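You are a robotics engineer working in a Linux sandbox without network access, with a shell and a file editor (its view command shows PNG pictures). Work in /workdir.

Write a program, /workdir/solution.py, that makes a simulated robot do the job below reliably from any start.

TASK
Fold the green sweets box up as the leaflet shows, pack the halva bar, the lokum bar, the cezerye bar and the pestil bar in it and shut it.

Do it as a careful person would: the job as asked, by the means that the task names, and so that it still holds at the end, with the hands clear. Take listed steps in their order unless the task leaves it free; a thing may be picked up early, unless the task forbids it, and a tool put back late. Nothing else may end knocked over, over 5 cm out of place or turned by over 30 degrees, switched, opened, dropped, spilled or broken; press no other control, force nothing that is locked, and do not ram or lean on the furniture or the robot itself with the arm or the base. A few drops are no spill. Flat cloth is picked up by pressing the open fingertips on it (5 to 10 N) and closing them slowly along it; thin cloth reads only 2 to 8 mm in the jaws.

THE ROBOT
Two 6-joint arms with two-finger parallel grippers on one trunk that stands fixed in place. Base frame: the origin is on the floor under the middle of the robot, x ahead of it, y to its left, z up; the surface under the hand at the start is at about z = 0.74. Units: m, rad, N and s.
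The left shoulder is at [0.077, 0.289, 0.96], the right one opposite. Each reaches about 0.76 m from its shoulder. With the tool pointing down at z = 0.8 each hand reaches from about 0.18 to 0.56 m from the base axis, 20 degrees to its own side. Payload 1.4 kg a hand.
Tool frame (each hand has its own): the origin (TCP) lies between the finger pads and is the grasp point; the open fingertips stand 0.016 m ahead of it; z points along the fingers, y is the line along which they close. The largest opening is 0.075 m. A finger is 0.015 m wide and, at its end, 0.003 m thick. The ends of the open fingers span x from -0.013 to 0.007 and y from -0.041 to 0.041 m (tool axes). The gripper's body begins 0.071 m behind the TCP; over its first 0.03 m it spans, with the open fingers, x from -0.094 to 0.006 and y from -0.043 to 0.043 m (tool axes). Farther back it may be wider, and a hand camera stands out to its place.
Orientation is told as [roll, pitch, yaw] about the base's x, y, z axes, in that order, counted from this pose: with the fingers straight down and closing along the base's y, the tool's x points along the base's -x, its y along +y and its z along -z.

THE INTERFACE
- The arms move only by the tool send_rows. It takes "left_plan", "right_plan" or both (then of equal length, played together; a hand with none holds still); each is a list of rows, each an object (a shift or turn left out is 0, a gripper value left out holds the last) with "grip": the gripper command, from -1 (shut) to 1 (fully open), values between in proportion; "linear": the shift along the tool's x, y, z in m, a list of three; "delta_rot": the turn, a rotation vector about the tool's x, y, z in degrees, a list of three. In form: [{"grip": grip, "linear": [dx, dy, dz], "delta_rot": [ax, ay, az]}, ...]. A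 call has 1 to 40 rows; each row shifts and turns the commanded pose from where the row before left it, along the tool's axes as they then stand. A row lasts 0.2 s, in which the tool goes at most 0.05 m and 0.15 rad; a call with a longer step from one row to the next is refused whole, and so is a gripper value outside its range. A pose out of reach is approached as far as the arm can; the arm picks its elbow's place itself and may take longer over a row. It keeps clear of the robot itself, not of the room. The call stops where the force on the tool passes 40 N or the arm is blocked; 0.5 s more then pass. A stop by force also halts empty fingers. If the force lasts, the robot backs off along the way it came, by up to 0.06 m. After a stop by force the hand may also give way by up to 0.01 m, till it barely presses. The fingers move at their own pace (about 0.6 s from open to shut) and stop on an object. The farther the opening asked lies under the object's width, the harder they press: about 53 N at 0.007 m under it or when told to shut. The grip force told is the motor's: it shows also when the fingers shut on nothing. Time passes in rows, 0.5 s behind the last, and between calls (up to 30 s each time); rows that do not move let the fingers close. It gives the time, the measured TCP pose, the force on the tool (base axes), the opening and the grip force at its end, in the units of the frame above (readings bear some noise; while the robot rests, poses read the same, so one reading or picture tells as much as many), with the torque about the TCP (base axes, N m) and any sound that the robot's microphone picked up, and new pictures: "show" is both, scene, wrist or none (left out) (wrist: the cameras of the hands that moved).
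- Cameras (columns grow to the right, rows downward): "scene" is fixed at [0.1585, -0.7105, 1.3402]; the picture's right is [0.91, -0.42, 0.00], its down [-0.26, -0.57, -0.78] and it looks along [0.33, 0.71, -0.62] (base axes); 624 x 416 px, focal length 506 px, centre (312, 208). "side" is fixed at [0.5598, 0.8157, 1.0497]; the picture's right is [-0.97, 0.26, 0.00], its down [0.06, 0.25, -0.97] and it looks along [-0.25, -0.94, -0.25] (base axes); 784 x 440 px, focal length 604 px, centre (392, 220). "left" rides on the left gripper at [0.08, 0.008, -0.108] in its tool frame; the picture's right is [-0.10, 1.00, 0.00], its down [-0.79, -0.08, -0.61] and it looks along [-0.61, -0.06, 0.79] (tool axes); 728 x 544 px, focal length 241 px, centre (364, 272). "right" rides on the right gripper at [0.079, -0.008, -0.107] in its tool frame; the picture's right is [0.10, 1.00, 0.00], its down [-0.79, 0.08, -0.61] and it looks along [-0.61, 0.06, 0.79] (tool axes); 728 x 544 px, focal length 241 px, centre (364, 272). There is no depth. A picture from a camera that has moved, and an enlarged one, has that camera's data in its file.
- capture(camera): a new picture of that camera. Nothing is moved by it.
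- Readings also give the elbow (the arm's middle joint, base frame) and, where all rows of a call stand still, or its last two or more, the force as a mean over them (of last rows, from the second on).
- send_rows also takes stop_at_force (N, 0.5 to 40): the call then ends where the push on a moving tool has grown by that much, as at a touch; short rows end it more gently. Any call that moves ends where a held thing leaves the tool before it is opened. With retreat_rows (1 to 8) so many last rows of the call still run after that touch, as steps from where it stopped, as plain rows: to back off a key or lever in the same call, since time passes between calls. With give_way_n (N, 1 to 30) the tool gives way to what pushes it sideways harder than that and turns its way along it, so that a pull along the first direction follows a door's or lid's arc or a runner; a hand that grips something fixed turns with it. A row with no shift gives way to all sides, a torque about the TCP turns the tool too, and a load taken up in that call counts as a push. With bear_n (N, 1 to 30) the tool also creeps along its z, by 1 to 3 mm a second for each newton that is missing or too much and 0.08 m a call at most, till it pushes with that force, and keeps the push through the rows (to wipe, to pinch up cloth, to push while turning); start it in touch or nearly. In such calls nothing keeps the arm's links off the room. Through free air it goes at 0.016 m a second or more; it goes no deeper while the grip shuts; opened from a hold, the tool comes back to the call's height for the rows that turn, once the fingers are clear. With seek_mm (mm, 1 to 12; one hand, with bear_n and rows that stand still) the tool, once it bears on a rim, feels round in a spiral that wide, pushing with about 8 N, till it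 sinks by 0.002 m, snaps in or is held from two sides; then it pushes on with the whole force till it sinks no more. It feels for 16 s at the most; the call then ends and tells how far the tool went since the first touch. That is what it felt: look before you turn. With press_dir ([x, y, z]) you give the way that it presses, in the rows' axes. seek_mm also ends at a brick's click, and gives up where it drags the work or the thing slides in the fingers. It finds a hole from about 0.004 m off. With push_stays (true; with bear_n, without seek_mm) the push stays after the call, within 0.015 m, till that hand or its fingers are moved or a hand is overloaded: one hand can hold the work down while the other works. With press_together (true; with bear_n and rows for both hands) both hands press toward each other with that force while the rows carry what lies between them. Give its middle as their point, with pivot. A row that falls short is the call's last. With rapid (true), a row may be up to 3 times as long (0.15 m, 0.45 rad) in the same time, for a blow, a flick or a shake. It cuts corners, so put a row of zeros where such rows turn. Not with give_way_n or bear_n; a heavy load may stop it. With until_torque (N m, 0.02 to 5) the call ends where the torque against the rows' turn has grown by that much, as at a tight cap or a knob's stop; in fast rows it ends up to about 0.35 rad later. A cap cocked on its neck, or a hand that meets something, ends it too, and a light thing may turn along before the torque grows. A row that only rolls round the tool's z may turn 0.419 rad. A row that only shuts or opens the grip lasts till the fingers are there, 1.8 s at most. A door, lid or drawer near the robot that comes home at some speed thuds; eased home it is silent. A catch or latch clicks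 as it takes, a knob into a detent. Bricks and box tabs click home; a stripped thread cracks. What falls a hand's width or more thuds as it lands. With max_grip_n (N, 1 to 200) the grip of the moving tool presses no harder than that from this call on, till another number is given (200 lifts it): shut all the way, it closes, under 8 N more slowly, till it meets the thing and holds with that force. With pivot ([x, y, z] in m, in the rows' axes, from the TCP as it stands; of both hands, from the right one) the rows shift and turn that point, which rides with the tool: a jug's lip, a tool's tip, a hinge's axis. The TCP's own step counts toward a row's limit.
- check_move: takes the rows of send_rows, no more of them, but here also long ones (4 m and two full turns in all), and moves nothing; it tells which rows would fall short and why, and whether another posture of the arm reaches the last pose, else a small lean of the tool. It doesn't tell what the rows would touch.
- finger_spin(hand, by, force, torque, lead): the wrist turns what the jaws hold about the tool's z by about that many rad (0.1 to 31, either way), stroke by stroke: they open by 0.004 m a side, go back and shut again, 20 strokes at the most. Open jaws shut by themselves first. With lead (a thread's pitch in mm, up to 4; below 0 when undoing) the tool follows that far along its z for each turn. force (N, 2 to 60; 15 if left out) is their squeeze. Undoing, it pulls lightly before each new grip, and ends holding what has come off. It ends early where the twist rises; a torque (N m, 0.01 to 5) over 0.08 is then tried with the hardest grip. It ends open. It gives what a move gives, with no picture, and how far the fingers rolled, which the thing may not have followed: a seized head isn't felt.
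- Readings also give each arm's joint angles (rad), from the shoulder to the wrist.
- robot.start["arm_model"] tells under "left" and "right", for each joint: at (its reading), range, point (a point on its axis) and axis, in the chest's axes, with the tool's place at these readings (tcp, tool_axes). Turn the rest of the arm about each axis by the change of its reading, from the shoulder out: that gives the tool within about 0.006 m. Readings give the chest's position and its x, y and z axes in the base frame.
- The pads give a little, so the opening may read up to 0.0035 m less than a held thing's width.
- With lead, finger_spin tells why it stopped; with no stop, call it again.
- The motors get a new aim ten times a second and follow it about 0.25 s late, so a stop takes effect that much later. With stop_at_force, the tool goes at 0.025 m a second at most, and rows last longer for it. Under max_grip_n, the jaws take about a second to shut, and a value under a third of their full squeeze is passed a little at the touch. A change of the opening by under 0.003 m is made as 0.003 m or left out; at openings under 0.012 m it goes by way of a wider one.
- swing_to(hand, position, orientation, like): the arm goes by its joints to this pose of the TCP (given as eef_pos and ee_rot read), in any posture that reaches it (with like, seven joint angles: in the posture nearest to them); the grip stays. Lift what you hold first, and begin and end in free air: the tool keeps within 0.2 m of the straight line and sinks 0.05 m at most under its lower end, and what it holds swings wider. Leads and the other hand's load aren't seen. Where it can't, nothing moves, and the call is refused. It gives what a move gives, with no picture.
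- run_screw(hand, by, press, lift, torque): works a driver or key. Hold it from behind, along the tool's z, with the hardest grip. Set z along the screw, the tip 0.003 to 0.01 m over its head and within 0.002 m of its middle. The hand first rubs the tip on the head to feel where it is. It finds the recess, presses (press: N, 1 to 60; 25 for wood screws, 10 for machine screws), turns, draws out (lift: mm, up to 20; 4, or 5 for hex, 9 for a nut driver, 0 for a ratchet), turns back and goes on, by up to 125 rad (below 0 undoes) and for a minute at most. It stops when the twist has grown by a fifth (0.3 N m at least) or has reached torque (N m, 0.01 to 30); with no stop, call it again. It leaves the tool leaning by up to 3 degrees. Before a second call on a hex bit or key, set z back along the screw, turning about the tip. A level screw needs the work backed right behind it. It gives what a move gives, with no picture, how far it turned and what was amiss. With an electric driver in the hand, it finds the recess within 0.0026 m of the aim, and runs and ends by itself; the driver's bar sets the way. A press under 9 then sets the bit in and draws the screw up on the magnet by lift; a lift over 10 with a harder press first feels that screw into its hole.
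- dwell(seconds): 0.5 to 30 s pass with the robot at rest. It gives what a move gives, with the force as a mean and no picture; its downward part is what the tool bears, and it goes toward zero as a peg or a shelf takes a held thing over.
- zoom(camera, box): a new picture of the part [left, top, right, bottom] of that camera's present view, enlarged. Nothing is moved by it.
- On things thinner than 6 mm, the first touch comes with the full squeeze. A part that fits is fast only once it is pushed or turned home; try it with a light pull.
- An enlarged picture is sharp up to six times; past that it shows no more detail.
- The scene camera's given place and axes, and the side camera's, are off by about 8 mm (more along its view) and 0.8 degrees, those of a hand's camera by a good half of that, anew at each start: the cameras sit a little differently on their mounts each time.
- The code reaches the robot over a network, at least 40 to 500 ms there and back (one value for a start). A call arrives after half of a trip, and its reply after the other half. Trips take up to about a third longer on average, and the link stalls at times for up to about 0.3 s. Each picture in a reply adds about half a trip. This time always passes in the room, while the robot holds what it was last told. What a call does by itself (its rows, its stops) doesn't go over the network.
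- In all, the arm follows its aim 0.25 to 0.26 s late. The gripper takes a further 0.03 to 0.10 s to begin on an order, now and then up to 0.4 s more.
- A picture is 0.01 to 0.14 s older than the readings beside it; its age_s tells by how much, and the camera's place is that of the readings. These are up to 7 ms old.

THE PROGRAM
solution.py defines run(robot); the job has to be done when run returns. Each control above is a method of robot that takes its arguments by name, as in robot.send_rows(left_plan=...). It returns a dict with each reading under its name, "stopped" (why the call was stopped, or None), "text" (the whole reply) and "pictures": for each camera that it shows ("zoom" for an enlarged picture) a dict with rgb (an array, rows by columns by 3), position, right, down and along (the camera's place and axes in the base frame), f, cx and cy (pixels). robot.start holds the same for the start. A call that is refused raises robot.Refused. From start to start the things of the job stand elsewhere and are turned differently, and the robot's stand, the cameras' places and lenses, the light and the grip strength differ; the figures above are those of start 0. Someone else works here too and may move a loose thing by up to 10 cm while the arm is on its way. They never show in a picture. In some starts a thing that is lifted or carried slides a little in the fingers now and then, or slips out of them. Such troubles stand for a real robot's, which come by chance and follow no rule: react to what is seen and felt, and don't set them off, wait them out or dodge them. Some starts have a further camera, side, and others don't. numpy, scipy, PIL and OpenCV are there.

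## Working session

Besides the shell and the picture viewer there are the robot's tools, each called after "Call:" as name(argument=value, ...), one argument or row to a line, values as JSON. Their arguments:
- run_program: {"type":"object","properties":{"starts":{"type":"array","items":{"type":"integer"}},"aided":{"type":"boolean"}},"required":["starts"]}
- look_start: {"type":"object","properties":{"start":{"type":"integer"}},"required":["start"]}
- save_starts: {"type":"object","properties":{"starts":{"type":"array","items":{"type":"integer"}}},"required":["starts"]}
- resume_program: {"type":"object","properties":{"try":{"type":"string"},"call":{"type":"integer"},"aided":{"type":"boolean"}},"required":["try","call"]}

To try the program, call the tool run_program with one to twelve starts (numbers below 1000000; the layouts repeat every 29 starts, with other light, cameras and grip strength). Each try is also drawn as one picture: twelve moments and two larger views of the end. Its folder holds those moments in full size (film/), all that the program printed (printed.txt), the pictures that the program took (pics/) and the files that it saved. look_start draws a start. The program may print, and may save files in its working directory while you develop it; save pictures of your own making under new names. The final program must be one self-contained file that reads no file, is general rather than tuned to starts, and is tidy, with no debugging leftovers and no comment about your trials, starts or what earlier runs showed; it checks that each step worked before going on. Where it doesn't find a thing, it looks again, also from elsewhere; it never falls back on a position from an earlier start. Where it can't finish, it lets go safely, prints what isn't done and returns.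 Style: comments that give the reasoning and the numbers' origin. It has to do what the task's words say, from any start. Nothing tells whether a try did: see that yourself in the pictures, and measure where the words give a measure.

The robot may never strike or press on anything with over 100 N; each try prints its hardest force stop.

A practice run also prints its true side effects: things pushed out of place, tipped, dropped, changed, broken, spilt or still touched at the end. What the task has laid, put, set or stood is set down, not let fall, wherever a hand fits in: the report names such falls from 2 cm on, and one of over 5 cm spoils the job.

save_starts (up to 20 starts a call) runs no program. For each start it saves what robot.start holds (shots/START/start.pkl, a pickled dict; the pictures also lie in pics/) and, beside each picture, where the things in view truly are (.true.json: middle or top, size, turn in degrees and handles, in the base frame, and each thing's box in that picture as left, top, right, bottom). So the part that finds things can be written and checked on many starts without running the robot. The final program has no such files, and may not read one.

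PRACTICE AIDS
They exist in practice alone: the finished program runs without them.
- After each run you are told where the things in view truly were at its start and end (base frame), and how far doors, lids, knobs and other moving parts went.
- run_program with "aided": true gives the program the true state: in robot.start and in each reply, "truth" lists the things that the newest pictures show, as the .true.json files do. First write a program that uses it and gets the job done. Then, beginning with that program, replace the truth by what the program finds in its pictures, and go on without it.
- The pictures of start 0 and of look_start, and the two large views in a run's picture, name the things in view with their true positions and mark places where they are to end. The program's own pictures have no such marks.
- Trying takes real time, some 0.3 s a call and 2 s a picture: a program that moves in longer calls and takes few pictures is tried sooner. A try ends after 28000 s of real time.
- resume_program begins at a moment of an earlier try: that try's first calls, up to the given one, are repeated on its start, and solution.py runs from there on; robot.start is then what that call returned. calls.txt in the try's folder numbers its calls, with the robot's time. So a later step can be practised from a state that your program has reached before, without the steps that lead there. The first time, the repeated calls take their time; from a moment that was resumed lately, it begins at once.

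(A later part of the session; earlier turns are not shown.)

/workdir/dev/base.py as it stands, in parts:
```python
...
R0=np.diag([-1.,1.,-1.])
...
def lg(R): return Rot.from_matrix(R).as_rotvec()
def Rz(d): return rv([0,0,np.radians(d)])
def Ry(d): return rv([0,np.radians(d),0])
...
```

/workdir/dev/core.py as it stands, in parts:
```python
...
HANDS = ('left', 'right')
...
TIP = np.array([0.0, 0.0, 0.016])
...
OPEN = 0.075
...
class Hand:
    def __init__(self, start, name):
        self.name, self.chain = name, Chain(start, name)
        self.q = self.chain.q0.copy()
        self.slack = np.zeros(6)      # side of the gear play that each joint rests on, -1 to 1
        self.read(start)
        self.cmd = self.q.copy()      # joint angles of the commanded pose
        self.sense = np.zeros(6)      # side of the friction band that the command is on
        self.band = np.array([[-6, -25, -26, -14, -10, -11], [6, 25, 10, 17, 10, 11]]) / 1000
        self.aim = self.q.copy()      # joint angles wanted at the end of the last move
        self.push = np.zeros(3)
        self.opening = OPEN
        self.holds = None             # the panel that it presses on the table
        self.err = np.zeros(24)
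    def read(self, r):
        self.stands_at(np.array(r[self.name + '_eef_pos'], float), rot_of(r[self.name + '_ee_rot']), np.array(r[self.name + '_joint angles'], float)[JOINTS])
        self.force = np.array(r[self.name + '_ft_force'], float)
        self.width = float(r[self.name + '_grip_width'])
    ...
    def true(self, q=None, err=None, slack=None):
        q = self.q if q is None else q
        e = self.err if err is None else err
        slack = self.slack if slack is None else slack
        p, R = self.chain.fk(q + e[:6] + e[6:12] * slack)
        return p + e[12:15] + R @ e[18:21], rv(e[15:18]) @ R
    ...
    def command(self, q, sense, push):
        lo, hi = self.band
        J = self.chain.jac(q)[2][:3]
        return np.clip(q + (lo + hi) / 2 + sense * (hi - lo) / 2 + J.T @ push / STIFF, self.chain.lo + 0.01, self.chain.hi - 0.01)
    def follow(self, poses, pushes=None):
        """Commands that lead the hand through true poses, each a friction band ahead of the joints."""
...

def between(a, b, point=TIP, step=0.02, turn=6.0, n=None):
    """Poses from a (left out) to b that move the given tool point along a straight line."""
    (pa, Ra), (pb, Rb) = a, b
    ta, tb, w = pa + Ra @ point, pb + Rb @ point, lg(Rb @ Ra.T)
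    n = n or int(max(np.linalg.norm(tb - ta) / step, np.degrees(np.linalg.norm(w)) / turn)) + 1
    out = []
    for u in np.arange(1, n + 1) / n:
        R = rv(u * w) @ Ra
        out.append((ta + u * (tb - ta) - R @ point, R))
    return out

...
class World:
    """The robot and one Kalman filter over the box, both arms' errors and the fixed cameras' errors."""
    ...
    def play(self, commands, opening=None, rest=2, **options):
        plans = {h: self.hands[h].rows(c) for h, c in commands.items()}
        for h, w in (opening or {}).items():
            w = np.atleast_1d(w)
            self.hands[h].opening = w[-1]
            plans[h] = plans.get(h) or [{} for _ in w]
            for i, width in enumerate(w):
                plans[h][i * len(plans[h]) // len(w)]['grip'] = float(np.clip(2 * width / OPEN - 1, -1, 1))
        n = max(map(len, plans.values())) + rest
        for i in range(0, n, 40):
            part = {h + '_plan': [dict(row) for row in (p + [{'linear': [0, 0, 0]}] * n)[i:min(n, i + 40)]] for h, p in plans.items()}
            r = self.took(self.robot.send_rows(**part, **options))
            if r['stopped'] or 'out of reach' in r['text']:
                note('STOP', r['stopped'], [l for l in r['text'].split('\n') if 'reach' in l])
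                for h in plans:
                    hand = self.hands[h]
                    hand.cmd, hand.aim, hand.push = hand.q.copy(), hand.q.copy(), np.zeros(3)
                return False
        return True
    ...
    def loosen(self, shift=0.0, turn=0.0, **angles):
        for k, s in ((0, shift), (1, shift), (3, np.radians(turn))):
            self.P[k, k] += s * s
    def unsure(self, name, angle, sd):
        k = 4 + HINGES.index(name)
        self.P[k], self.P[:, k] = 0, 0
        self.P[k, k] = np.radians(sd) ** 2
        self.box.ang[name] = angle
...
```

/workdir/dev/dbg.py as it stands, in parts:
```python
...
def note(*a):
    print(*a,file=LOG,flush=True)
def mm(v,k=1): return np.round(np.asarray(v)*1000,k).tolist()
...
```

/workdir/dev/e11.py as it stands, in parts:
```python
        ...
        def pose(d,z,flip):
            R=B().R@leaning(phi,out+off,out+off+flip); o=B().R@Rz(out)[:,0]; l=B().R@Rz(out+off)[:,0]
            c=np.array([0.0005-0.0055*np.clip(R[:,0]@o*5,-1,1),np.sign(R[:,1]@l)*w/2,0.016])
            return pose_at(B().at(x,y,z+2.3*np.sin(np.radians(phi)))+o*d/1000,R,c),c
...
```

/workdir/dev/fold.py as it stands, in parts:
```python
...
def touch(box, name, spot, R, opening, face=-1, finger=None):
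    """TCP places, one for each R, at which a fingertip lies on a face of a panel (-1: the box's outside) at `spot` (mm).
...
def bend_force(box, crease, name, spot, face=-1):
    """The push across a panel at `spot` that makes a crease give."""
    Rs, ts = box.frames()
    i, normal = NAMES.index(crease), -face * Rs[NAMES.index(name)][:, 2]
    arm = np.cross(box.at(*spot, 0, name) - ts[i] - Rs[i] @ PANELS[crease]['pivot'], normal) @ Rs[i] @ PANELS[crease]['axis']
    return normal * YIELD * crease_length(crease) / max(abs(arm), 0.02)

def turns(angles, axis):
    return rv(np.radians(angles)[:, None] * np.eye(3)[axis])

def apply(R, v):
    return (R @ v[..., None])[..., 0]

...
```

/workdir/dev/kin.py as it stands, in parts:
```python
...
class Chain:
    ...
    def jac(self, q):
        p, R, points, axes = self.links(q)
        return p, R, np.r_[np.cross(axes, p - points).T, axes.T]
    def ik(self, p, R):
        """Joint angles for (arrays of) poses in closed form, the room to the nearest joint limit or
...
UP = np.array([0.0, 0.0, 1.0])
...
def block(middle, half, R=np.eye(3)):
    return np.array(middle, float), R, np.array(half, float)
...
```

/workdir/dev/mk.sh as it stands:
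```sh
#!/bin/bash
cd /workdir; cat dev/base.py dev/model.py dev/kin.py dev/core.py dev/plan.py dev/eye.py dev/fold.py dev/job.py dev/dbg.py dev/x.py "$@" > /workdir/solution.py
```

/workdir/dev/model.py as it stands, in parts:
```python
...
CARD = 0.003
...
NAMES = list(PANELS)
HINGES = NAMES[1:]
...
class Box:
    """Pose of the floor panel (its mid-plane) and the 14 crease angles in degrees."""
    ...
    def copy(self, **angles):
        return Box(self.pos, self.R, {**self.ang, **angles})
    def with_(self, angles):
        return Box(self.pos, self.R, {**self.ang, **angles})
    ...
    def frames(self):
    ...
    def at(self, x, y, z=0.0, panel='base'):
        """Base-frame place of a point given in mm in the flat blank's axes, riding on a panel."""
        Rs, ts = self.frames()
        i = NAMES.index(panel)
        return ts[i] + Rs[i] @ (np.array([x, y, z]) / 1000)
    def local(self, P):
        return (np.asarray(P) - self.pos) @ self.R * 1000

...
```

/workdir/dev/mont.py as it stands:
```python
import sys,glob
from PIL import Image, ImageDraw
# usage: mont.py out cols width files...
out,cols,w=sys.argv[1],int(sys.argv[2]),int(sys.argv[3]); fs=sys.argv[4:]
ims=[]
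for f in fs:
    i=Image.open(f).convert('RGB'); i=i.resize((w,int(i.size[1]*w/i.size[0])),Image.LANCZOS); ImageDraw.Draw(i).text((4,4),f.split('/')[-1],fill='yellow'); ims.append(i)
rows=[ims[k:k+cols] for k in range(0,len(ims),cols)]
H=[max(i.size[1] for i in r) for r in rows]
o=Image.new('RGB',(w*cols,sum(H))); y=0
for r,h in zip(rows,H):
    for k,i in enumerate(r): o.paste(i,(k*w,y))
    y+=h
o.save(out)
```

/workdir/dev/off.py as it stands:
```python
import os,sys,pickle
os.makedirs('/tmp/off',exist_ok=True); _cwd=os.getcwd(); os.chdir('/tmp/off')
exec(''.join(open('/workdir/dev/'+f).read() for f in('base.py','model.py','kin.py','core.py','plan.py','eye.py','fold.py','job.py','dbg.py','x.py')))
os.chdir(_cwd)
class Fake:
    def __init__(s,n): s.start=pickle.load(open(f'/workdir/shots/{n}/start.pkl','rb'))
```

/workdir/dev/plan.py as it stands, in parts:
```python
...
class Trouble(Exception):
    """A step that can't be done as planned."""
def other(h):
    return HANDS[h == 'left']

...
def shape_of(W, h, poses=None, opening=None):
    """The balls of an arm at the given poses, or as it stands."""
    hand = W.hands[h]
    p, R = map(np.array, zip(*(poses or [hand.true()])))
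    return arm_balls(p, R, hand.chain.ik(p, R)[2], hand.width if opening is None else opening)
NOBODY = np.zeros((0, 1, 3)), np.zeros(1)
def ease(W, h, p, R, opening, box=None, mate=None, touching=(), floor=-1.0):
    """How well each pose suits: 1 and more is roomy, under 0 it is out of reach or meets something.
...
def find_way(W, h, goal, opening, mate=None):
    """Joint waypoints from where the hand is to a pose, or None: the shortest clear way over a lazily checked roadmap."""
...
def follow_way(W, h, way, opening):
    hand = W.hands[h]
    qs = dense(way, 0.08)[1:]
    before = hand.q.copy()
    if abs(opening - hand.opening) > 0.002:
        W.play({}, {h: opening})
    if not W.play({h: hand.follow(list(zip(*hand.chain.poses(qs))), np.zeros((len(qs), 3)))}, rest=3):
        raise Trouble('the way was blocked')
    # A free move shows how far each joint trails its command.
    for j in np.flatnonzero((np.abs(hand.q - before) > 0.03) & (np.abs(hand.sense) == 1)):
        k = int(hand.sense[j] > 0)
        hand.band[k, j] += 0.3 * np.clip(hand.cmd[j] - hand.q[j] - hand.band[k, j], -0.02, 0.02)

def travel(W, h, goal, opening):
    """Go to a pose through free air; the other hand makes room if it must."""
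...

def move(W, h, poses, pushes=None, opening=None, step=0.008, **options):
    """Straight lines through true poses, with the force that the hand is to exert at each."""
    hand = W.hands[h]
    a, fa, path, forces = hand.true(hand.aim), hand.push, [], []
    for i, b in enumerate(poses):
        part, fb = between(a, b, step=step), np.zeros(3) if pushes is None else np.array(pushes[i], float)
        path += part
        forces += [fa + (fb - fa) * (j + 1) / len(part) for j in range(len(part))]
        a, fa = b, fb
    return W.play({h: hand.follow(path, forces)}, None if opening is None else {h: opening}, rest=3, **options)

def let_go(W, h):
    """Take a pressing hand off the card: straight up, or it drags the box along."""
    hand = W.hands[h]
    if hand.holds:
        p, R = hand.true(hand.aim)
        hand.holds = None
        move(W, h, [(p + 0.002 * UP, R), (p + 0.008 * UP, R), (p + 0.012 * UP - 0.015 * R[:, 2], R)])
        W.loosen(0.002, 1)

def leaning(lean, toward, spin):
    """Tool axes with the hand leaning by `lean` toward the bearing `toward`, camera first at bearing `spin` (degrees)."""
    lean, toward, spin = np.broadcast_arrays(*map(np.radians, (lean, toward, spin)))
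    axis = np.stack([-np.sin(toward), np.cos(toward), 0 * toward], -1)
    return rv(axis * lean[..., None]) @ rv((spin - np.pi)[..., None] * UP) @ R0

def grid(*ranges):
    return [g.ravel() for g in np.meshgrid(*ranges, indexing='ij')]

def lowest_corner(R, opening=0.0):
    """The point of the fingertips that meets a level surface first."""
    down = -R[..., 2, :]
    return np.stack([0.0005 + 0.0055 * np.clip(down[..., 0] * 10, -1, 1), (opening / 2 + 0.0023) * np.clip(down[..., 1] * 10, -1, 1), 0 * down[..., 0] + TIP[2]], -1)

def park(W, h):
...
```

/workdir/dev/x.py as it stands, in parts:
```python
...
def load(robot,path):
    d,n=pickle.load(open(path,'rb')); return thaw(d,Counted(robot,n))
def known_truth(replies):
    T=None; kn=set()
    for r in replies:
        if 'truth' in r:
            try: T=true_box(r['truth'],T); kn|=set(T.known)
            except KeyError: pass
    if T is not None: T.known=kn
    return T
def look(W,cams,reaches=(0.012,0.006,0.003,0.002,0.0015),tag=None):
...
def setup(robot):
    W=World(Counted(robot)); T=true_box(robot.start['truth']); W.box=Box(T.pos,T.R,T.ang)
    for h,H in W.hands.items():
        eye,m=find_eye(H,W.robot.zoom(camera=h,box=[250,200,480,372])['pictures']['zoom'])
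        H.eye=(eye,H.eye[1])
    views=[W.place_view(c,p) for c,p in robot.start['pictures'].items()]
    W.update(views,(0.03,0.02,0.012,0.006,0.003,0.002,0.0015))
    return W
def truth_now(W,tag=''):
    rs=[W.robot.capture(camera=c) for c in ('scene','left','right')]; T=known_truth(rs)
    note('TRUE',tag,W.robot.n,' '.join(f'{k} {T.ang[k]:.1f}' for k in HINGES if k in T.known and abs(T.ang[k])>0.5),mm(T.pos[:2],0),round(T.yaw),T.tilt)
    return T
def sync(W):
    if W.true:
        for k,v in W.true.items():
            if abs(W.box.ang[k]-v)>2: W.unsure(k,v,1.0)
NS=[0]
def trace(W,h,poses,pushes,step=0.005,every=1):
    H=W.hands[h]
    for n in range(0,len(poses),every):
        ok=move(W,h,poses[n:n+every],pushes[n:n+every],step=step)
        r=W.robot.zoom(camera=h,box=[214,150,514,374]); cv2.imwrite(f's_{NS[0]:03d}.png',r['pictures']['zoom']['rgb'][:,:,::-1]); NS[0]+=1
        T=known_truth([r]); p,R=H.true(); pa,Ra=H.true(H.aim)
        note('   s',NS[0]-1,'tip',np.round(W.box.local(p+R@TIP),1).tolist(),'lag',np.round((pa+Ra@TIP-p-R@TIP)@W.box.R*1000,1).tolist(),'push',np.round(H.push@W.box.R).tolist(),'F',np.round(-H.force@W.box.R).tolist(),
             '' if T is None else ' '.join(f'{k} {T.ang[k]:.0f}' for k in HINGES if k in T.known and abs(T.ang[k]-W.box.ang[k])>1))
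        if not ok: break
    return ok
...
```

View /tmp/m.png

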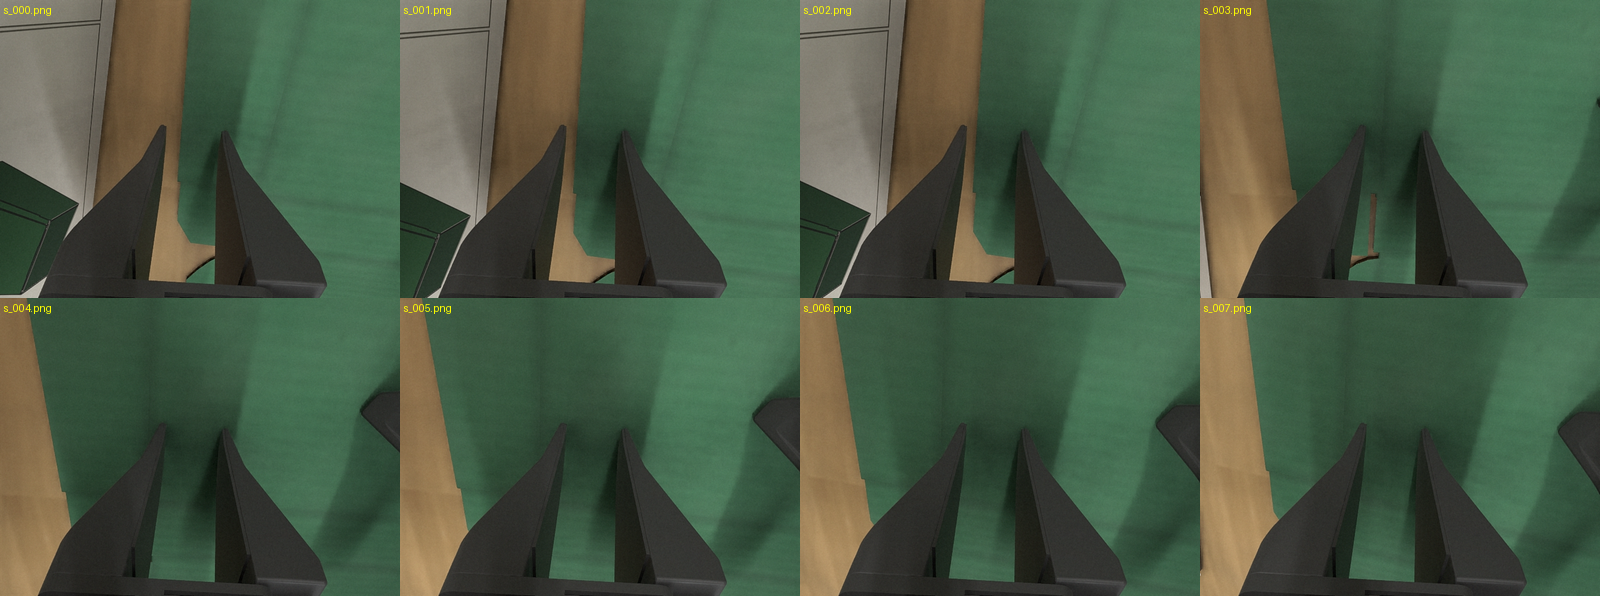

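View /workdir/start0/pics/000_scene.png

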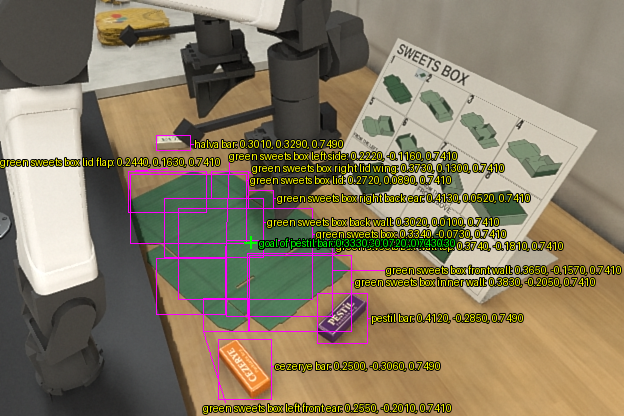

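```bash
cd /workdir; cp -r dev dev_old1; python3 - <<'E'
import re
s=open('dev/core.py').read()
s=s.replace("self.push = np.zeros(3)\n","self.push = np.zeros(6)       # force and torque about the TCP that it is to exert\n")
s=s.replace("J = self.chain.jac(q)[2][:3]\n        return np.clip","J = self.chain.jac(q)[2]\n        return np.clip")
s=s.replace("hand.q.copy(), hand.q.copy(), np.zeros(3)","hand.q.copy(), hand.q.copy(), np.zeros(6)")
open('dev/core.py','w').write(s)
s=open('dev/plan.py').read()
s=s.replace("np.zeros((len(qs), 3)))}, rest=3)","np.zeros((len(qs), 6)))}, rest=3)")
a=s.index("def move(W"); b=s.index("def let_go")
s=s[:a]+'''class Key:
    """One step of a hand, for one variant or an array of them: the true pose, the jaws' opening, the state of the
    box then, and the force and torque that the hand exerts. `loads` lists (force, tool point at which it acts)."""
    def __init__(self, p, R, opening=0.0, box=None, loads=(), ask=None):
        self.p, self.R, self.opening, self.box = p, R, opening, box
        self.ask = opening if ask is None else ask
        self.push = np.zeros(p.shape[:-1] + (6,))
        for force, point in loads:
            self.push[..., :3] += force
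            self.push[..., 3:] += np.cross(apply(R, point), force)
    def one(self):
        self.p, self.R, self.push = self.p[0], self.R[0], self.push[0]
        return self
    def off(self, shift, opening=None, box=None):
        """The same pose, shifted and without load."""
        return Key(self.p + shift, self.R, self.opening if opening is None else opening, box or self.box)

def apply(R, v):
    return (R @ np.asarray(v)[..., None])[..., 0]

def move(W, h, keys, step=0.008, rest=3, **options):
    """Straight lines through the keys."""
    hand = W.hands[h]
    a, path, pushes, widths = Key(*hand.true(hand.aim), hand.opening), [], [], []
    a.push = hand.push
    for b in keys:
        part = between((a.p, a.R), (b.p, b.R), step=step, least=int(abs(b.ask - a.ask) / 0.02) + 1)
        for j in range(len(part)):
            u = (j + 1) / len(part)
            pushes.append(a.push + u * (b.push - a.push))
            widths.append(a.ask + u * (b.ask - a.ask))
        path, a = path + part, b
    return W.play({h: hand.follow(path, pushes)}, {h: widths}, rest=rest, **options)

'''+s[b:]
s=s.replace("move(W, h, [(p + 0.002 * UP, R), (p + 0.008 * UP, R), (p + 0.012 * UP - 0.015 * R[:, 2], R)])","move(W, h, [Key(p + d, R, hand.opening) for d in (0.002 * UP, 0.008 * UP, 0.012 * UP - 0.015 * R[:, 2])])")
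open('dev/plan.py','w').write(s)
s=open('dev/core.py').read()
s=s.replace("turn=6.0, n=None):","turn=6.0, least=1):").replace("n = n or int(max(np.linalg.norm(tb - ta) / step, np.degrees(np.linalg.norm(w)) / turn)) + 1","n = max(least, int(max(np.linalg.norm(tb - ta) / step, np.degrees(np.linalg.norm(w)) / turn)) + 1)")
open('dev/core.py','w').write(s)

s=open('dev/fold.py').read()
a=s.index("def apply(R, v)")
head=s[:a]
s=head+'''# ---------------------------------------------------------------- strokes
class Stroke:
    """A move in many variants. keys(box, k) lists its steps for the variants k; the first and last are in free air.
    `touching` names the panels that the fingers are meant to meet."""
    def __init__(self, keys, cost, touching):
        self.keys, self.cost, self.touching = keys, cost, touching
    def rate(self, W, h, box, count=60):
        """The best variants for a hand, with their ease less their cost; reach sifts them before clearance does."""
        keys = self.keys(box, np.arange(len(self.cost)))
        keys = [keys[i] for i in sorted({*np.linspace(0, len(keys) - 1, 8).astype(int), 1})]
        room = np.min([W.hands[h].chain.ik(s.p, s.R)[1] for s in keys], 0)
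        score = np.minimum((room - 0.03) / 0.2, 1.3)
        for s in keys:
            k = np.flatnonzero(score > -0.3)
            if len(k):
                score[k] = np.minimum(score[k], ease(W, h, s.p[k], s.R[k], s.opening, s.box, NOBODY, self.touching, -0.3))
        k = np.argsort(self.cost - score)[:count]
        return [(score[i] - self.cost[i], h, i) for i in k if score[i] > 0.15]
    def steps(self, box, i):
        return [s.one() for s in self.keys(box, np.array([i]))]

def sweep(W, h, steps):
    """The balls of an arm along a stroke."""
    balls = [shape_of(W, h, [(steps[j].p, steps[j].R)], steps[j].opening) for j in np.linspace(0, len(steps) - 1, 6).astype(int)]
    return np.concatenate([c for c, _ in balls]), balls[0][1]

def press_poses(W, h, places, states, mate):
    """Poses of the shut fingers on these places (listed best first), best first, each with its worth."""
    i, lean, toward, spin = grid(np.arange(len(places)), (12, 26, 38, 50), np.arange(0, 360, 30), np.arange(0, 360, 24))
    R = leaning(lean, toward, spin)
    p = np.array(places)[i] - apply(R, lowest_corner(R))
    cost = 0.002 * lean + 0.04 * i
    score = np.minimum((W.hands[h].chain.ik(p, R)[1] - 0.03) / 0.2, 1.3)
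    for box, who in [(states[0], (mate[0][::max(1, len(mate[0]) - 1)], mate[1]))] + [(b, NOBODY) for b in states[1:]] + [(states[0], mate)]:
        k = np.flatnonzero(score > 0.15)
        k = k[np.argsort((cost - score)[k])]
        if who is mate:
            score[k[150:]], k = 0, k[:150]
        if len(k):
            score[k] = np.minimum(score[k], ease(W, h, p[k], R[k], 0.0, box, who, floor=0.15))
    return [(score[k] - cost[k], (p[k], R[k])) for k in np.argsort(cost - score)[:4] if score[k] > 0.15]

def press(W, h, pose, panel, force):
    """Come down on a panel from just above, looking first, and keep it pressed on the table."""
    before = W.box
    look(W, [h])
    p, R = carried(pose, before, W.box)
    move(W, h, [Key(p + 0.004 * UP, R)] + [Key(p, R, loads=[(-u * force * UP, TIP)]) for u in (0.2, 0.6, 1)])
    W.hands[h].holds = panel
    W.loosen(0.002, 1)

def carried(pose, before, after):
    """A pose that has moved with the box."""
    Q = after.R @ before.R.T
    return after.pos + Q @ (pose[0] - before.pos), Q @ pose[1]

def get_ready(W, stroke, panel=None, spots=(), force=15):
    """Bring one hand to the stroke's start and set the other on `panel` at one of the spots. Gives hand and variant."""
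    options = sorted(sum((stroke.rate(W, h, W.box) for h in HANDS), []), reverse=True)
    best = None
    for worth, h, i in options[:1] + options[2:40:5]:
        if best and worth < best[0] + 0.1:
            break
        if panel is None:
            best = worth, h, i, None
            break
        steps, g = stroke.steps(W.box, i), other(h)
        mate, states = sweep(W, h, steps), [steps[j].box for j in (0, len(steps) // 3, len(steps) * 2 // 3, -4)]
        if W.hands[g].holds == panel:
            p, R = W.hands[g].true()
            stays = min(ease(W, g, p[None] + 0.004 * UP, R[None], 0.0, b, mate)[0] for b in states)
            if stays > 0.7 and min(np.linalg.norm(W.box.at(*s) - W.hands[g].tip()) for s in spots) < 0.025:
                way = find_way(W, h, (steps[0].p, steps[0].R), steps[0].opening)
                if way is not None:
                    follow_way(W, h, way, steps[0].opening)
                    note('READY', h, i, round(worth, 2), 'holder stays', round(stays, 2))
                    return h, i
        poses = press_poses(W, g, [W.box.at(*s, 1.5) for s in spots], states, mate)
        if poses and (not best or min(worth, poses[0][0]) > best[0]):
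            best = min(worth, poses[0][0]), h, i, poses
    if not best:
        raise Trouble('out of reach')
    worth, h, i, poses = best
    note('READY', h, i, round(worth, 2))
    g = other(h)
    let_go(W, g)
    steps = stroke.steps(W.box, i)
    if panel is None and min(ease(W, g, *(x[None] for x in W.hands[g].true()), W.hands[g].width, s.box, sweep(W, h, steps))[0] for s in steps[::4]) < 0.9:
        park(W, g)
    travel(W, h, (steps[0].p, steps[0].R), steps[0].opening)
    if panel is None:
        return h, i
    for _, (p, R) in poses:
        way = find_way(W, g, (p + 0.02 * UP, R), 0.0)
        if way is not None:
            follow_way(W, g, way, 0.0)
            press(W, g, (p, R), panel, force)
            return h, i
    raise Trouble('no way for the holding hand')

def push_stroke(box, name, spots, path, creases, face=-1, touching=()):
    """Shut fingertips push a panel through `path`, a list of crease angles, and back off along it."""
    j, lean, toward, spin = grid(np.arange(len(spots)), (8, 22, 36, 48), np.arange(0, 360, 30), np.arange(0, 360, 24))
    R_all = box.R.T @ leaning(lean, toward, spin)
    def keys(box, k):
        R, out = box.R @ R_all[k], []
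        for angles, crease in zip(path, creases):
            b = box.with_(angles)
            p, push = np.zeros((len(k), 3)), np.zeros((len(k), 3))
            for n, spot in enumerate(spots):
                m = j[k] == n
                if m.any():
                    p[m], push[m] = touch(b, name, spot, R[m], 0.0, face), bend_force(b, crease, name, spot, face) if crease else 0
            out.append(Key(p, R, 0.0, b, [(push, TIP)]))
        def off(key):
            away = face * key.box.frames()[0][NAMES.index(name)][:, 2]
            away[2] = max(away[2], 0)
            return [key.off(0.007 * away), key.off(0.009 * away - 0.03 * R[..., 2])]
        return off(out[0])[::-1] + out + off(out[-1])
    # The finger should lie close to the panel's face, so that it pushes near the spot all the way.
    normals = np.array([face * box.R.T @ box.with_(a).frames()[0][NAMES.index(name)][:, 2] for a in path])
    over = np.maximum(R_all[..., 2] @ normals.T, 0).max(1)
    return Stroke(keys, 0.003 * lean + 0.05 * j + 0.3 * over, (name, *touching))
SPRING = 16.0

def jaw_axes(out, tilt, side, flip):
    """Tool axes, in the box's, with the jaws closing along the bearing `out`; `tilt` lifts the outer finger."""
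    return Rz(out) @ Ry(-tilt) @ turns(side, 0) @ turns(flip, 2) @ R0

def scoop_stroke(box, crease, name, edges, out, rise, press=20.0, squeeze=10.0, span=0.068, chain={}):
    """One fingertip presses the card on the table, the other squeezes a panel's cut edge and lifts it by friction as the hand tilts."""
    j, side, flip = grid(np.arange(len(edges)), np.arange(-40, 41, 8), (90, -90))
    outer = np.sign(jaw_axes(out, 0, side, flip)[..., 1] @ Rz(out)[:, 0])
    low = 0.0005 - 0.0055 * np.clip(jaw_axes(out, 0, side, flip)[:, 2, 0] * 10, -1, 1)
    def keys(box, k):
        o, i = box.R @ Rz(out)[:, 0], NAMES.index(name)
        def tip(s, w):
            return np.c_[low[k], s * outer[k] * w / 2, 0 * low[k] + TIP[2]]
        def edge(b):
            return np.array([b.at(*e, -1.5, name) for e in edges])[j[k]]
        # The inner fingertip stays where it is set down; the outer one starts on the table.
        e0 = edge(box)
        foot = e0 * [1, 1, 0] + (box.pos[2] + CARD / 2) * UP - span * o
        under = e0[0, 2] - (box.pos[2] - CARD / 2)
        def key(b, wider=0.0, loads=lambda w, d: (), ask=0.0):
            d = edge(b)[0] - foot[0]
            d = np.array([d @ o, d[2]])
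            tilt = np.arctan2(d[1], d[0]) - np.arcsin(under / np.linalg.norm(d))
            w = np.sqrt(d @ d - under ** 2) + wider
            R = box.R @ jaw_axes(out, np.degrees(tilt), side[k], flip[k])
            return Key(foot - apply(R, tip(-1, w)), R, w, b, loads(w), w - ask)
        def both(u):
            return lambda w: [(-u * press * 0.6 * UP, tip(-1, w)), (-u * press * 0.4 * UP, tip(1, w))]
        down = key(box, 0.006, both(0.3))
        steps = [down.off(0.02 * UP), down.off(0.004 * UP), down, key(box, 0.006, both(1)), key(box, 0, both(1), 0.006), key(box, 0, both(1), 0.006)]
        for a in np.linspace(0, rise, int(rise / 5) + 1):
            b = box.with_({crease: box.ang[crease] + a, **{n: box.ang[n] + share * min(a, 16) for n, share in chain.items()}})
            across = bend_force(b, crease, name, edges[0]) * min(a / 14, 1)
            inward = -b.frames()[0][i] @ Rz(out)[:, 0]
            lift = across + inward * max(squeeze + across @ o, 0) / max(-inward @ o, 0.5)
            steps.append(key(b, 0, lambda w: [(lift, tip(1, w)), (-lift * [1, 1, 0] - press * UP, tip(-1, w))], 0.006))
        rest = box.with_({crease: max(b.ang[crease] - SPRING, box.ang[crease])})
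        wide = key(b, OPEN - steps[-1].opening, lambda w: [(-0.3 * press * UP, tip(-1, w))])
        return steps + [wide, wide.off(0.006 * UP + 0.003 * o, box=rest), wide.off(0.03 * UP + 0.003 * o, box=rest)]
    return Stroke(keys, 0.004 * np.abs(side) + 0.03 * j, (name, crease))
'''
open('dev/fold.py','w').write(s)

s=open('dev/x.py').read()
a=s.index("def trace(")
s=s[:a]+'''def trace(W,h,keys,every=1,**options):
    H=W.hands[h]
    for n in range(0,len(keys),every):
        ok=move(W,h,keys[n:n+every],**options); G=W.last[h+'_grip_force']
        r=W.robot.zoom(camera=h,box=[164,120,564,420]); cv2.imwrite(f's_{NS[0]:03d}.png',r['pictures']['zoom']['rgb'][:,:,::-1]); NS[0]+=1
        T=known_truth([r]); p,R=H.true(); pa,Ra=H.true(H.aim)
        tips=[np.round(W.box.local(p+R@(TIP+[0,s*H.width/2,0])),1).tolist() for s in(-1,1)]
        note('   s',NS[0]-1,'tips',*tips,'w',mm(H.width),mm(H.opening,0),'G',G,'lag',np.round((pa+Ra@TIP-p-R@TIP)@W.box.R*1000).tolist(),np.round(np.degrees(lg(Ra@R.T))@W.box.R).tolist(),'push',np.round(H.push[:3]@W.box.R).tolist(),'F',np.round(-H.force@W.box.R).tolist(),
             '' if T is None else ' '.join(f'{k} {T.ang[k]:.0f}' for k in HINGES if k in T.known and abs(T.ang[k]-W.box.ang[k])>1)+f' box {mm((T.pos-W.box.pos)[:2]@W.box.R[:2,:2],0)} {T.tilt}')
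        if not ok: break
    return ok
TRACE=[0]
'''
open('dev/x.py','w').write(s)
E
cat > dev/job.py <<'E'

# ---------------------------------------------------------------- folding
def perform(W, stroke, panel=None, spots=(), force=15, tail=3, **options):
    h, i = get_ready(W, stroke, panel, spots, force)
    W.loosen(0.002, 1)
    look(W, [h]); sync(W)
    steps = stroke.steps(W.box, i)
    if TRACE[0]:
        trace(W, h, steps, every=TRACE[0], **options)
    else:
        move(W, h, steps[:-tail], **options)
        truth_now(W, 'peak')
        move(W, h, steps[-tail:], **options)
    return h, steps[-tail - 1].box

def observe(W, guesses):
    for n, (a, sd) in guesses.items():
        W.unsure(n, a, sd)
    W.loosen(0.004, 1.5)
    look(W, [*HANDS, *W.fixed]); sync(W)
    note('  now', ' '.join(f'{k} {v:.1f}' for k, v in W.box.ang.items() if abs(v) > 1))

def arc(crease, a0, a1, top=None):
    up = np.linspace(a0, a1, int(abs(a1 - a0) / 10) + 2)
    back = a1 - np.sign(a1 - a0) * np.array([9, SPRING + 2])
    return [{crease: a} for a in [*up, *back]], [None] + [crease] * (len(up) - 1) + [None] * 2

MIDDLE = [(0, 0), (35, 0), (-35, 0), (0, 30), (0, -30), (60, 20), (-60, 20)]
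def push_to(W, crease, name, spots, target, panel, holds):
    note('PUSH', crease, round(W.box.ang[crease], 1), target)
    stroke = push_stroke(W.box, name, spots, *arc(crease, W.box.ang[crease], target + SPRING))
    perform(W, stroke, panel, holds, 15, tail=4)
    observe(W, {crease: (target, 6)})
E
cat > dev/e17.py <<'E'
def run(robot):
    try: run2(robot)
    except Exception:
        import traceback; note(traceback.format_exc()[-900:])
def run2(robot):
    W=setup(robot); TRACE[0]=1
    W.things['leaflet']=block((0.66,-0.115,0.873),(0.21,0.0965,0.133),Rz(-100))
    for t,s,G in (('+',1,10),('-',-1,12)):
        n='side'+t; note('SCOOP',n,G)
        stroke=scoop_stroke(W.box,n,n,[(s*141.5,y) for y in(0,-25,25,-45,45)],90-90*s,32,20,G)
        perform(W,stroke,max_grip_n=G); observe(W,{n:(12,8)})
E
dev/mk.sh dev/e17.py; cat > /tmp/t.py <<'E'
exec(open('/workdir/dev/off.py').read())
import json
W=World(Fake(20)); W.box=Box((0.354,-0.071,0.7415),Rz(0))
W.things['leaflet']=block((0.66,-0.115,0.873),(0.21,0.0965,0.133),Rz(-100))
for s,n in((1,'side+'),(-1,'side-')):
    st=scoop_stroke(W.box,n,n,[(s*141.5,y) for y in(0,-25,25,-45,45)],90-90*s,32,20,10)
    for h in HANDS: print(n,st.rate(W,h,W.box)[:3])
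for k in st.steps(W.box,10): print(W.box.local(k.p+k.R@TIP).round(1),np.round(k.R[:,2],2),round(k.opening,4),round(k.ask,4),k.push.round(2))
E
python3 /tmp/t.py
```

```text
side+ [(np.float64(0.8421444728873945), 'left', np.int64(1)), (np.float64(0.8038957138184697), 'left', np.int64(45)), (np.float64(0.7612823860179614), 'left', np.int64(89))]
side+ [(np.float64(1.0061178616183875), 'right', np.int64(10)), (np.float64(0.9341658729069535), 'right', np.int64(30)), (np.float64(0.9220621764276883), 'right', np.int64(56))]
side- [(np.float64(1.0064014725553088), 'left', np.int64(10)), (np.float64(0.9697863868320538), 'left', np.int64(12)), (np.float64(0.9464014725553087), 'left', np.int64(54))]
side- [(np.float64(1.006401472555309), 'right', np.int64(11)), (np.float64(0.976401472555309), 'right', np.int64(33)), (np.float64(0.974332136109014), 'right', np.int64(13))]
[-110.5   -0.5   19.9] [ 0.04 -0.   -1.  ] 0.0741 0.0741 [0. 0. 0. 0. 0. 0.]
[-110.5   -0.5    3.9] [ 0.04 -0.   -1.  ] 0.0741 0.0741 [0. 0. 0. 0. 0. 0.]
[-110.5   -0.5   -0.1] [ 0.04 -0.   -1.  ] 0.0741 0.0741 [ 0.    0.   -6.   -0.    0.05  0.  ]
[-110.5   -0.5   -0.1] [ 0.04 -0.   -1.  ] 0.0741 0.0741 [  0.     0.   -20.    -0.01   0.16   0.  ]
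[-107.5   -0.5    0. ] [ 0.04 -0.   -1.  ] 0.0681 0.0621 [  0.     0.   -20.    -0.01   0.15   0.  ]
[-107.5   -0.5    0. ] [ 0.04 -0.   -1.  ] 0.0681 0.0621 [  0.     0.   -20.    -0.01   0.15   0.  ]
[-107.5   -0.5    0. ] [ 0.04 -0.   -1.  ] 0.0681 0.0621 [  0.     0.   -20.    -0.01   0.66  -0.  ]
[-107.5   -0.5    2.1] [-0.02  0.   -1.  ] 0.068 0.062 [  0.     0.   -19.43  -0.01   0.71  -0.  ]
[-107.3   -0.5    4.2] [-0.08  0.   -1.  ] 0.0677 0.0617 [  0.     0.   -18.84  -0.01   0.74  -0.  ]
[-106.8   -0.5    6.2] [-0.14  0.   -0.99] 0.0673 0.0613 [  0.     0.   -18.78  -0.01   0.76  -0.  ]
[-106.2   -0.5    8.2] [-0.2   0.   -0.98] 0.0668 0.0608 [  0.     0.   -19.69  -0.01   0.74  -0.  ]
[-105.4   -0.5   10.2] [-0.26  0.   -0.97] 0.0662 0.0602 [  0.     0.   -20.63  -0.01   0.71  -0.  ]
[-104.5   -0.5   12. ] [-0.32  0.   -0.95] 0.0654 0.0594 [  0.     0.   -21.62  -0.01   0.67  -0.  ]
[-109.    -0.5   13.6] [-0.32  0.   -0.95] 0.075 0.075 [ 0.    0.   -6.   -0.    0.18  0.  ]
[-112.    -0.5   19.6] [-0.32  0.   -0.95] 0.075 0.075 [0. 0. 0. 0. 0. 0.]
[-112.    -0.5   43.6] [-0.32  0.   -0.95] 0.075 0.075 [0. 0. 0. 0. 0. 0.]
```

Call:
run_program(
  starts=[20],
  aided=true,
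)

```text
start 20: the program ran to its end; ended at 45 s after 55 calls; force stops 0; side effects: gb box is still touched; picture: runs/027_start20/film.png
truly, at the start (base frame, m): green sweets box middle [0.354, -0.071, 0.741], turned 0.0 degrees; halva bar middle [0.273, 0.258, 0.749], turned -1.0 degrees; green sweets box inside top [0.354, -0.069, 0.743], turned 0.0 degrees; lokum bar middle [0.446, 0.293, 0.749], turned 77.0 degrees; cezerye bar middle [0.25, -0.302, 0.749], turned -4.0 degrees; pestil bar middle [0.401, -0.289, 0.749], turned -174.0 degrees; green sweets box inner wall middle [0.354, -0.212, 0.741], turned to 0.0 degrees (shut 90.0, open 0.0); green sweets box wall top middle [0.354, -0.186, 0.741], turned to -0.0 degrees (shut 90.0, open 0.0); green sweets box front wall middle [0.354, -0.16, 0.741], turned to -0.0 degrees (shut 90.0, open 0.0); green sweets box left front ear middle [0.235, -0.163, 0.741], turned to -0.0 degrees (shut 90.0, open 0.0); green sweets box left lid wing middle [0.245, 0.105, 0.741], turned to 0.0 degrees (shut 90.0, open 0.0); green sweets box left back ear middle [0.235, 0.018, 0.741], turned to 0.0 degrees (shut 90.0, open 0.0); green sweets box lid middle [0.354, 0.102, 0.741], turned to -0.0 degrees (shut 90.0, open 0.0); green sweets box back wall middle [0.354, 0.018, 0.741], turned to -0.0 degrees (shut 90.0, open 0.0); green sweets box right front ear middle [0.473, -0.163, 0.741], turned to -0.0 degrees (shut 90.0, open 0.0); green sweets box left side middle [0.235, -0.071, 0.741], turned to 0.0 degrees (shut 90.0, open 0.0)
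truly, at the end (base frame, m): green sweets box middle [0.355, -0.071, 0.741], turned 0.0 degrees; halva bar middle [0.273, 0.258, 0.749], turned -1.0 degrees; green sweets box inside top [0.355, -0.069, 0.743], turned 0.0 degrees; lokum bar middle [0.446, 0.293, 0.749], turned 77.0 degrees; cezerye bar middle [0.25, -0.302, 0.749], turned -4.0 degrees; pestil bar middle [0.401, -0.289, 0.749], turned -174.0 degrees; green sweets box left side middle [0.236, -0.071, 0.742], turned to 0.0 degrees (shut 90.0, open 0.0); green sweets box left back ear middle [0.236, 0.017, 0.742], turned to 0.0 degrees (shut 90.0, open 0.0); green sweets box left front ear middle [0.236, -0.163, 0.742], turned to 0.0 degrees (shut 90.0, open 0.0); green sweets box front wall middle [0.355, -0.16, 0.742], turned to 0.0 degrees (shut 90.0, open 0.0); green sweets box back wall middle [0.355, 0.018, 0.741], turned to 0.0 degrees (shut 90.0, open 0.0); green sweets box wall top middle [0.355, -0.186, 0.742], turned to -0.0 degrees (shut 90.0, open 0.0); green sweets box left lid wing middle [0.246, 0.105, 0.741], turned to 0.0 degrees (shut 90.0, open 0.0); green sweets box inner wall middle [0.355, -0.212, 0.742], turned to -0.0 degrees (shut 90.0, open 0.0); green sweets box lid middle [0.355, 0.102, 0.742], turned to -0.0 degrees (shut 90.0, open 0.0); green sweets box lid flap middle [0.355, 0.182, 0.742], turned to 0.0 degrees (shut 90.0, open 0.0)
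truly, parts that move: green sweets box inner wall turns from 90 (shut) to 0 (open) degrees: 0 at the start, 0 to 0 on the way, -0 at the end; green sweets box wall top turns from 90 (shut) to 0 (open) degrees: -0 at the start, -0 to -0 on the way, -0 at the end; green sweets box front wall turns from 90 (shut) to 0 (open) degrees: -0 at the start, -0 to -0 on the way, 0 at the end; green sweets box left front ear turns from 90 (shut) to 0 (open) degrees: -0 at the start, -0 to -0 on the way, 0 at the end; green sweets box left lid wing turns from 90 (shut) to 0 (open) degrees: 0 at the start, 0 to 0 on the way, 0 at the end; green sweets box left back ear turns from 90 (shut) to 0 (open) degrees: 0 at the start, 0 to 0 on the way, 0 at the end; green sweets box lid turns from 90 (shut) to 0 (open) degrees: -0 at the start, -0 to -0 on the way, -0 at the end; green sweets box back wall turns from 90 (shut) to 0 (open) degrees: -0 at the start, -0 to -0 on the way, 0 at the end
```

```bash
cd /workdir; R=$(ls -d runs/* | tail -1); cat $R/log.txt; python3 dev/mont.py /tmp/m.png 5 320 $R/s_00[2-9].png $R/s_01[0-4].png $R/s_02[0-8].png
```

```text
SCOOP side+ 10
READY right 100 0.81
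look 5 right (164, 182) off [3.0, -2.0, -0.0] 0 
   s 0 tips [148.4, 48.0, 15.3] [73.5, 48.2, 19.1] w 75.0 74.0 G 0.0 lag [0.0, 3.0, 5.0] [0.0, -0.0, 0.0] push [0.0, 0.0, 0.0] F [-9.0, -6.0, 2.0]  box [-3.0, 2.0] 0
   s 1 tips [149.4, 51.2, 5.2] [74.4, 51.1, 7.9] w 75.0 74.0 G 0.0 lag [-1.0, -0.0, -1.0] [-0.0, 0.0, -0.0] push [0.0, 0.0, 0.0] F [-0.0, 1.0, -3.0]  box [-3.0, 2.0] 0
   s 2 tips [148.5, 51.4, -0.6] [73.7, 51.3, 2.2] w 74.9 74.0 G 0.0 lag [-1.0, -0.0, -1.0] [-0.0, 0.0, -0.0] push [0.0, 0.0, -6.0] F [2.0, 3.0, -9.0]  box [-3.0, 2.0] 0
   s 3 tips [147.4, 51.4, -2.8] [72.5, 51.2, 0.1] w 74.9 74.0 G 0.1 lag [0.0, -0.0, 2.0] [0.0, 0.0, -0.0] push [0.0, 0.0, -20.0] F [-1.0, 1.0, -21.0]  box [-3.0, 2.0] 0
   s 4 tips [141.2, 51.3, -1.3] [75.0, 51.3, 1.2] w 66.2 62.0 G 10.3 lag [-0.0, -0.0, 1.0] [0.0, 0.0, -0.0] push [0.0, 0.0, -20.0] F [-7.0, -3.0, -17.0]  box [-1.0, 2.0] 0
   s 5 tips [140.9, 51.3, -1.6] [74.7, 51.3, 0.8] w 66.2 62.0 G 10.2 lag [-0.0, -0.0, 1.0] [0.0, 0.0, -0.0] push [0.0, 0.0, -20.0] F [-2.0, -0.0, -18.0]  box [-1.0, 2.0] 0
   s 6 tips [142.1, 51.2, -1.8] [76.0, 51.2, 0.5] w 66.2 62.0 G 10.4 lag [-2.0, -0.0, 1.0] [0.0, 1.0, 0.0] push [0.0, 0.0, -20.0] F [3.0, 3.0, -18.0]  box [-1.0, 2.0] 0
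   s 7 tips [141.7, 51.8, 3.2] [75.6, 51.9, 1.7] w 66.1 62.0 G 9.2 lag [-2.0, -0.0, 1.0] [-0.0, 0.0, 0.0] push [0.0, 0.0, -19.0] F [-5.0, -3.0, -17.0] side+ 5 box [-2.0, 2.0] 0
   s 8 tips [140.9, 51.6, 7.4] [75.4, 51.7, 1.9] w 65.8 62.0 G 8.0 lag [-1.0, -1.0, 0.0] [-0.0, 0.0, 0.0] push [0.0, 0.0, -19.0] F [-4.0, -2.0, -17.0] side+ 10 box [-2.0, 2.0] 0
   s 9 tips [139.6, 52.2, 11.7] [77.2, 52.3, 2.2] w 63.1 61.0 G 9.0 lag [-2.0, -1.0, 0.0] [-0.0, 1.0, 0.0] push [0.0, 0.0, -19.0] F [-4.0, -2.0, -16.0] side+ 16 box [-2.0, 2.0] 0
   s 10 tips [137.8, 52.4, 15.4] [76.6, 52.5, 2.2] w 62.6 61.0 G 6.5 lag [-1.0, -2.0, 0.0] [-0.0, 1.0, 0.0] push [0.0, 0.0, -20.0] F [-5.0, -2.0, -17.0] side+ 21 box [-2.0, 2.0] 0
   s 11 tips [135.9, 52.5, 18.2] [77.3, 52.8, 2.0] w 60.8 60.0 G 5.9 lag [-1.0, -2.0, 1.0] [-1.0, 0.0, 0.0] push [0.0, 0.0, -21.0] F [-3.0, -2.0, -17.0] side+ 25 box [-2.0, 2.0] 0
   s 12 tips [132.4, 52.5, 21.2] [76.7, 52.5, 1.8] w 59.0 59.0 G 0.1 lag [-0.0, -2.0, 1.0] [-0.0, 0.0, -0.0] push [0.0, 0.0, -22.0] F [-3.0, -2.0, -17.0] side+ 8 box [-2.0, 2.0] 0
   s 13 tips [150.5, 51.6, 29.1] [80.3, 51.7, 3.2] w 74.8 75.0 G 0.2 lag [-6.0, 0.0, -2.0] [0.0, 1.0, 0.0] push [0.0, 0.0, -6.0] F [6.0, 4.0, -6.0] side+ 8 box [-2.0, 2.0] 0
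   s 14 tips [146.8, 50.3, 31.6] [75.8, 49.9, 7.3] w 75.0 75.0 G 0.0 lag [1.0, 0.0, 1.0] [0.0, -0.0, -0.0] push [0.0, 0.0, 0.0] F [1.0, 0.0, 3.0] side+ 8 box [-2.0, 2.0] 0
   s 15 tips [146.4, 50.5, 53.7] [75.3, 50.3, 29.8] w 75.0 75.0 G 0.1 lag [1.0, 0.0, 3.0] [0.0, -0.0, -0.0] push [0.0, 0.0, 0.0] F [1.0, -0.0, 3.0] side+ 8 box [-2.0, 2.0] 0
look 38 left right scene side (876, 967) off [5.0, -3.0, -1.0] 0 
  now side+ 7.5
SCOOP side- 12
READY right 11 1.05
look 43 right (169, 185) off [3.0, -2.0, -0.0] 0 
   s 16 tips [-72.8, 1.3, 24.4] [-147.7, 1.3, 21.1] w 75.0 74.0 G 0.1 lag [-0.0, -1.0, -3.0] [0.0, 0.0, -0.0] push [0.0, 0.0, 0.0] F [1.0, 3.0, 2.0]  box [-3.0, 2.0] 0
   s 17 tips [-74.1, 1.3, 5.6] [-149.0, 1.3, 2.6] w 75.0 74.0 G 0.0 lag [1.0, -0.0, 0.0] [-0.0, -0.0, 0.0] push [0.0, 0.0, 0.0] F [-1.0, -1.0, -2.0]  box [-3.0, 2.0] 0
   s 18 tips [-75.4, 1.1, 1.8] [-150.2, 1.2, -1.1] w 74.9 74.0 G 0.0 lag [2.0, -1.0, -0.0] [-0.0, -0.0, 0.0] push [0.0, 0.0, -6.0] F [0.0, -0.0, -9.0]  box [-3.0, 2.0] 0
STOP None ["right hand out of reach, approached as far as the arm can: row 1 (row 1: the arm would meet the robot's body; short by 0.013 m and 0.035 rad)"]
   s 19 tips [-75.6, 1.2, 1.4] [-150.4, 1.1, -1.3] w 74.9 74.0 G 0.1 lag [0.0, 0.0, -0.0] [0.0, 0.0, 0.0] push [0.0, 0.0, 0.0] F [-0.0, -1.0, -13.0]  box [-3.0, 2.0] 0
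look 52 left right scene side (832, 933) off [3.0, -2.0, -0.0] 0 
  now side+ 7.1Traceback (most recent call last):
  File "/workdir/dev/mont.py", line 7, in <module>
    i=Image.open(f).convert('RGB'); i=i.resize((w,int(i.size[1]*w/i.size[0])),Image.LANCZOS); ImageDraw.Draw(i).text((4,4),f.split('/')[-1],fill='yellow'); ims.append(i)
      ~~~~~~~~~~^^^
    fp = builtins.open(filename, "rb")
FileNotFoundError: [Errno 2] No such file or directory: 'runs/027_start20/s_02[0-8].png'
```

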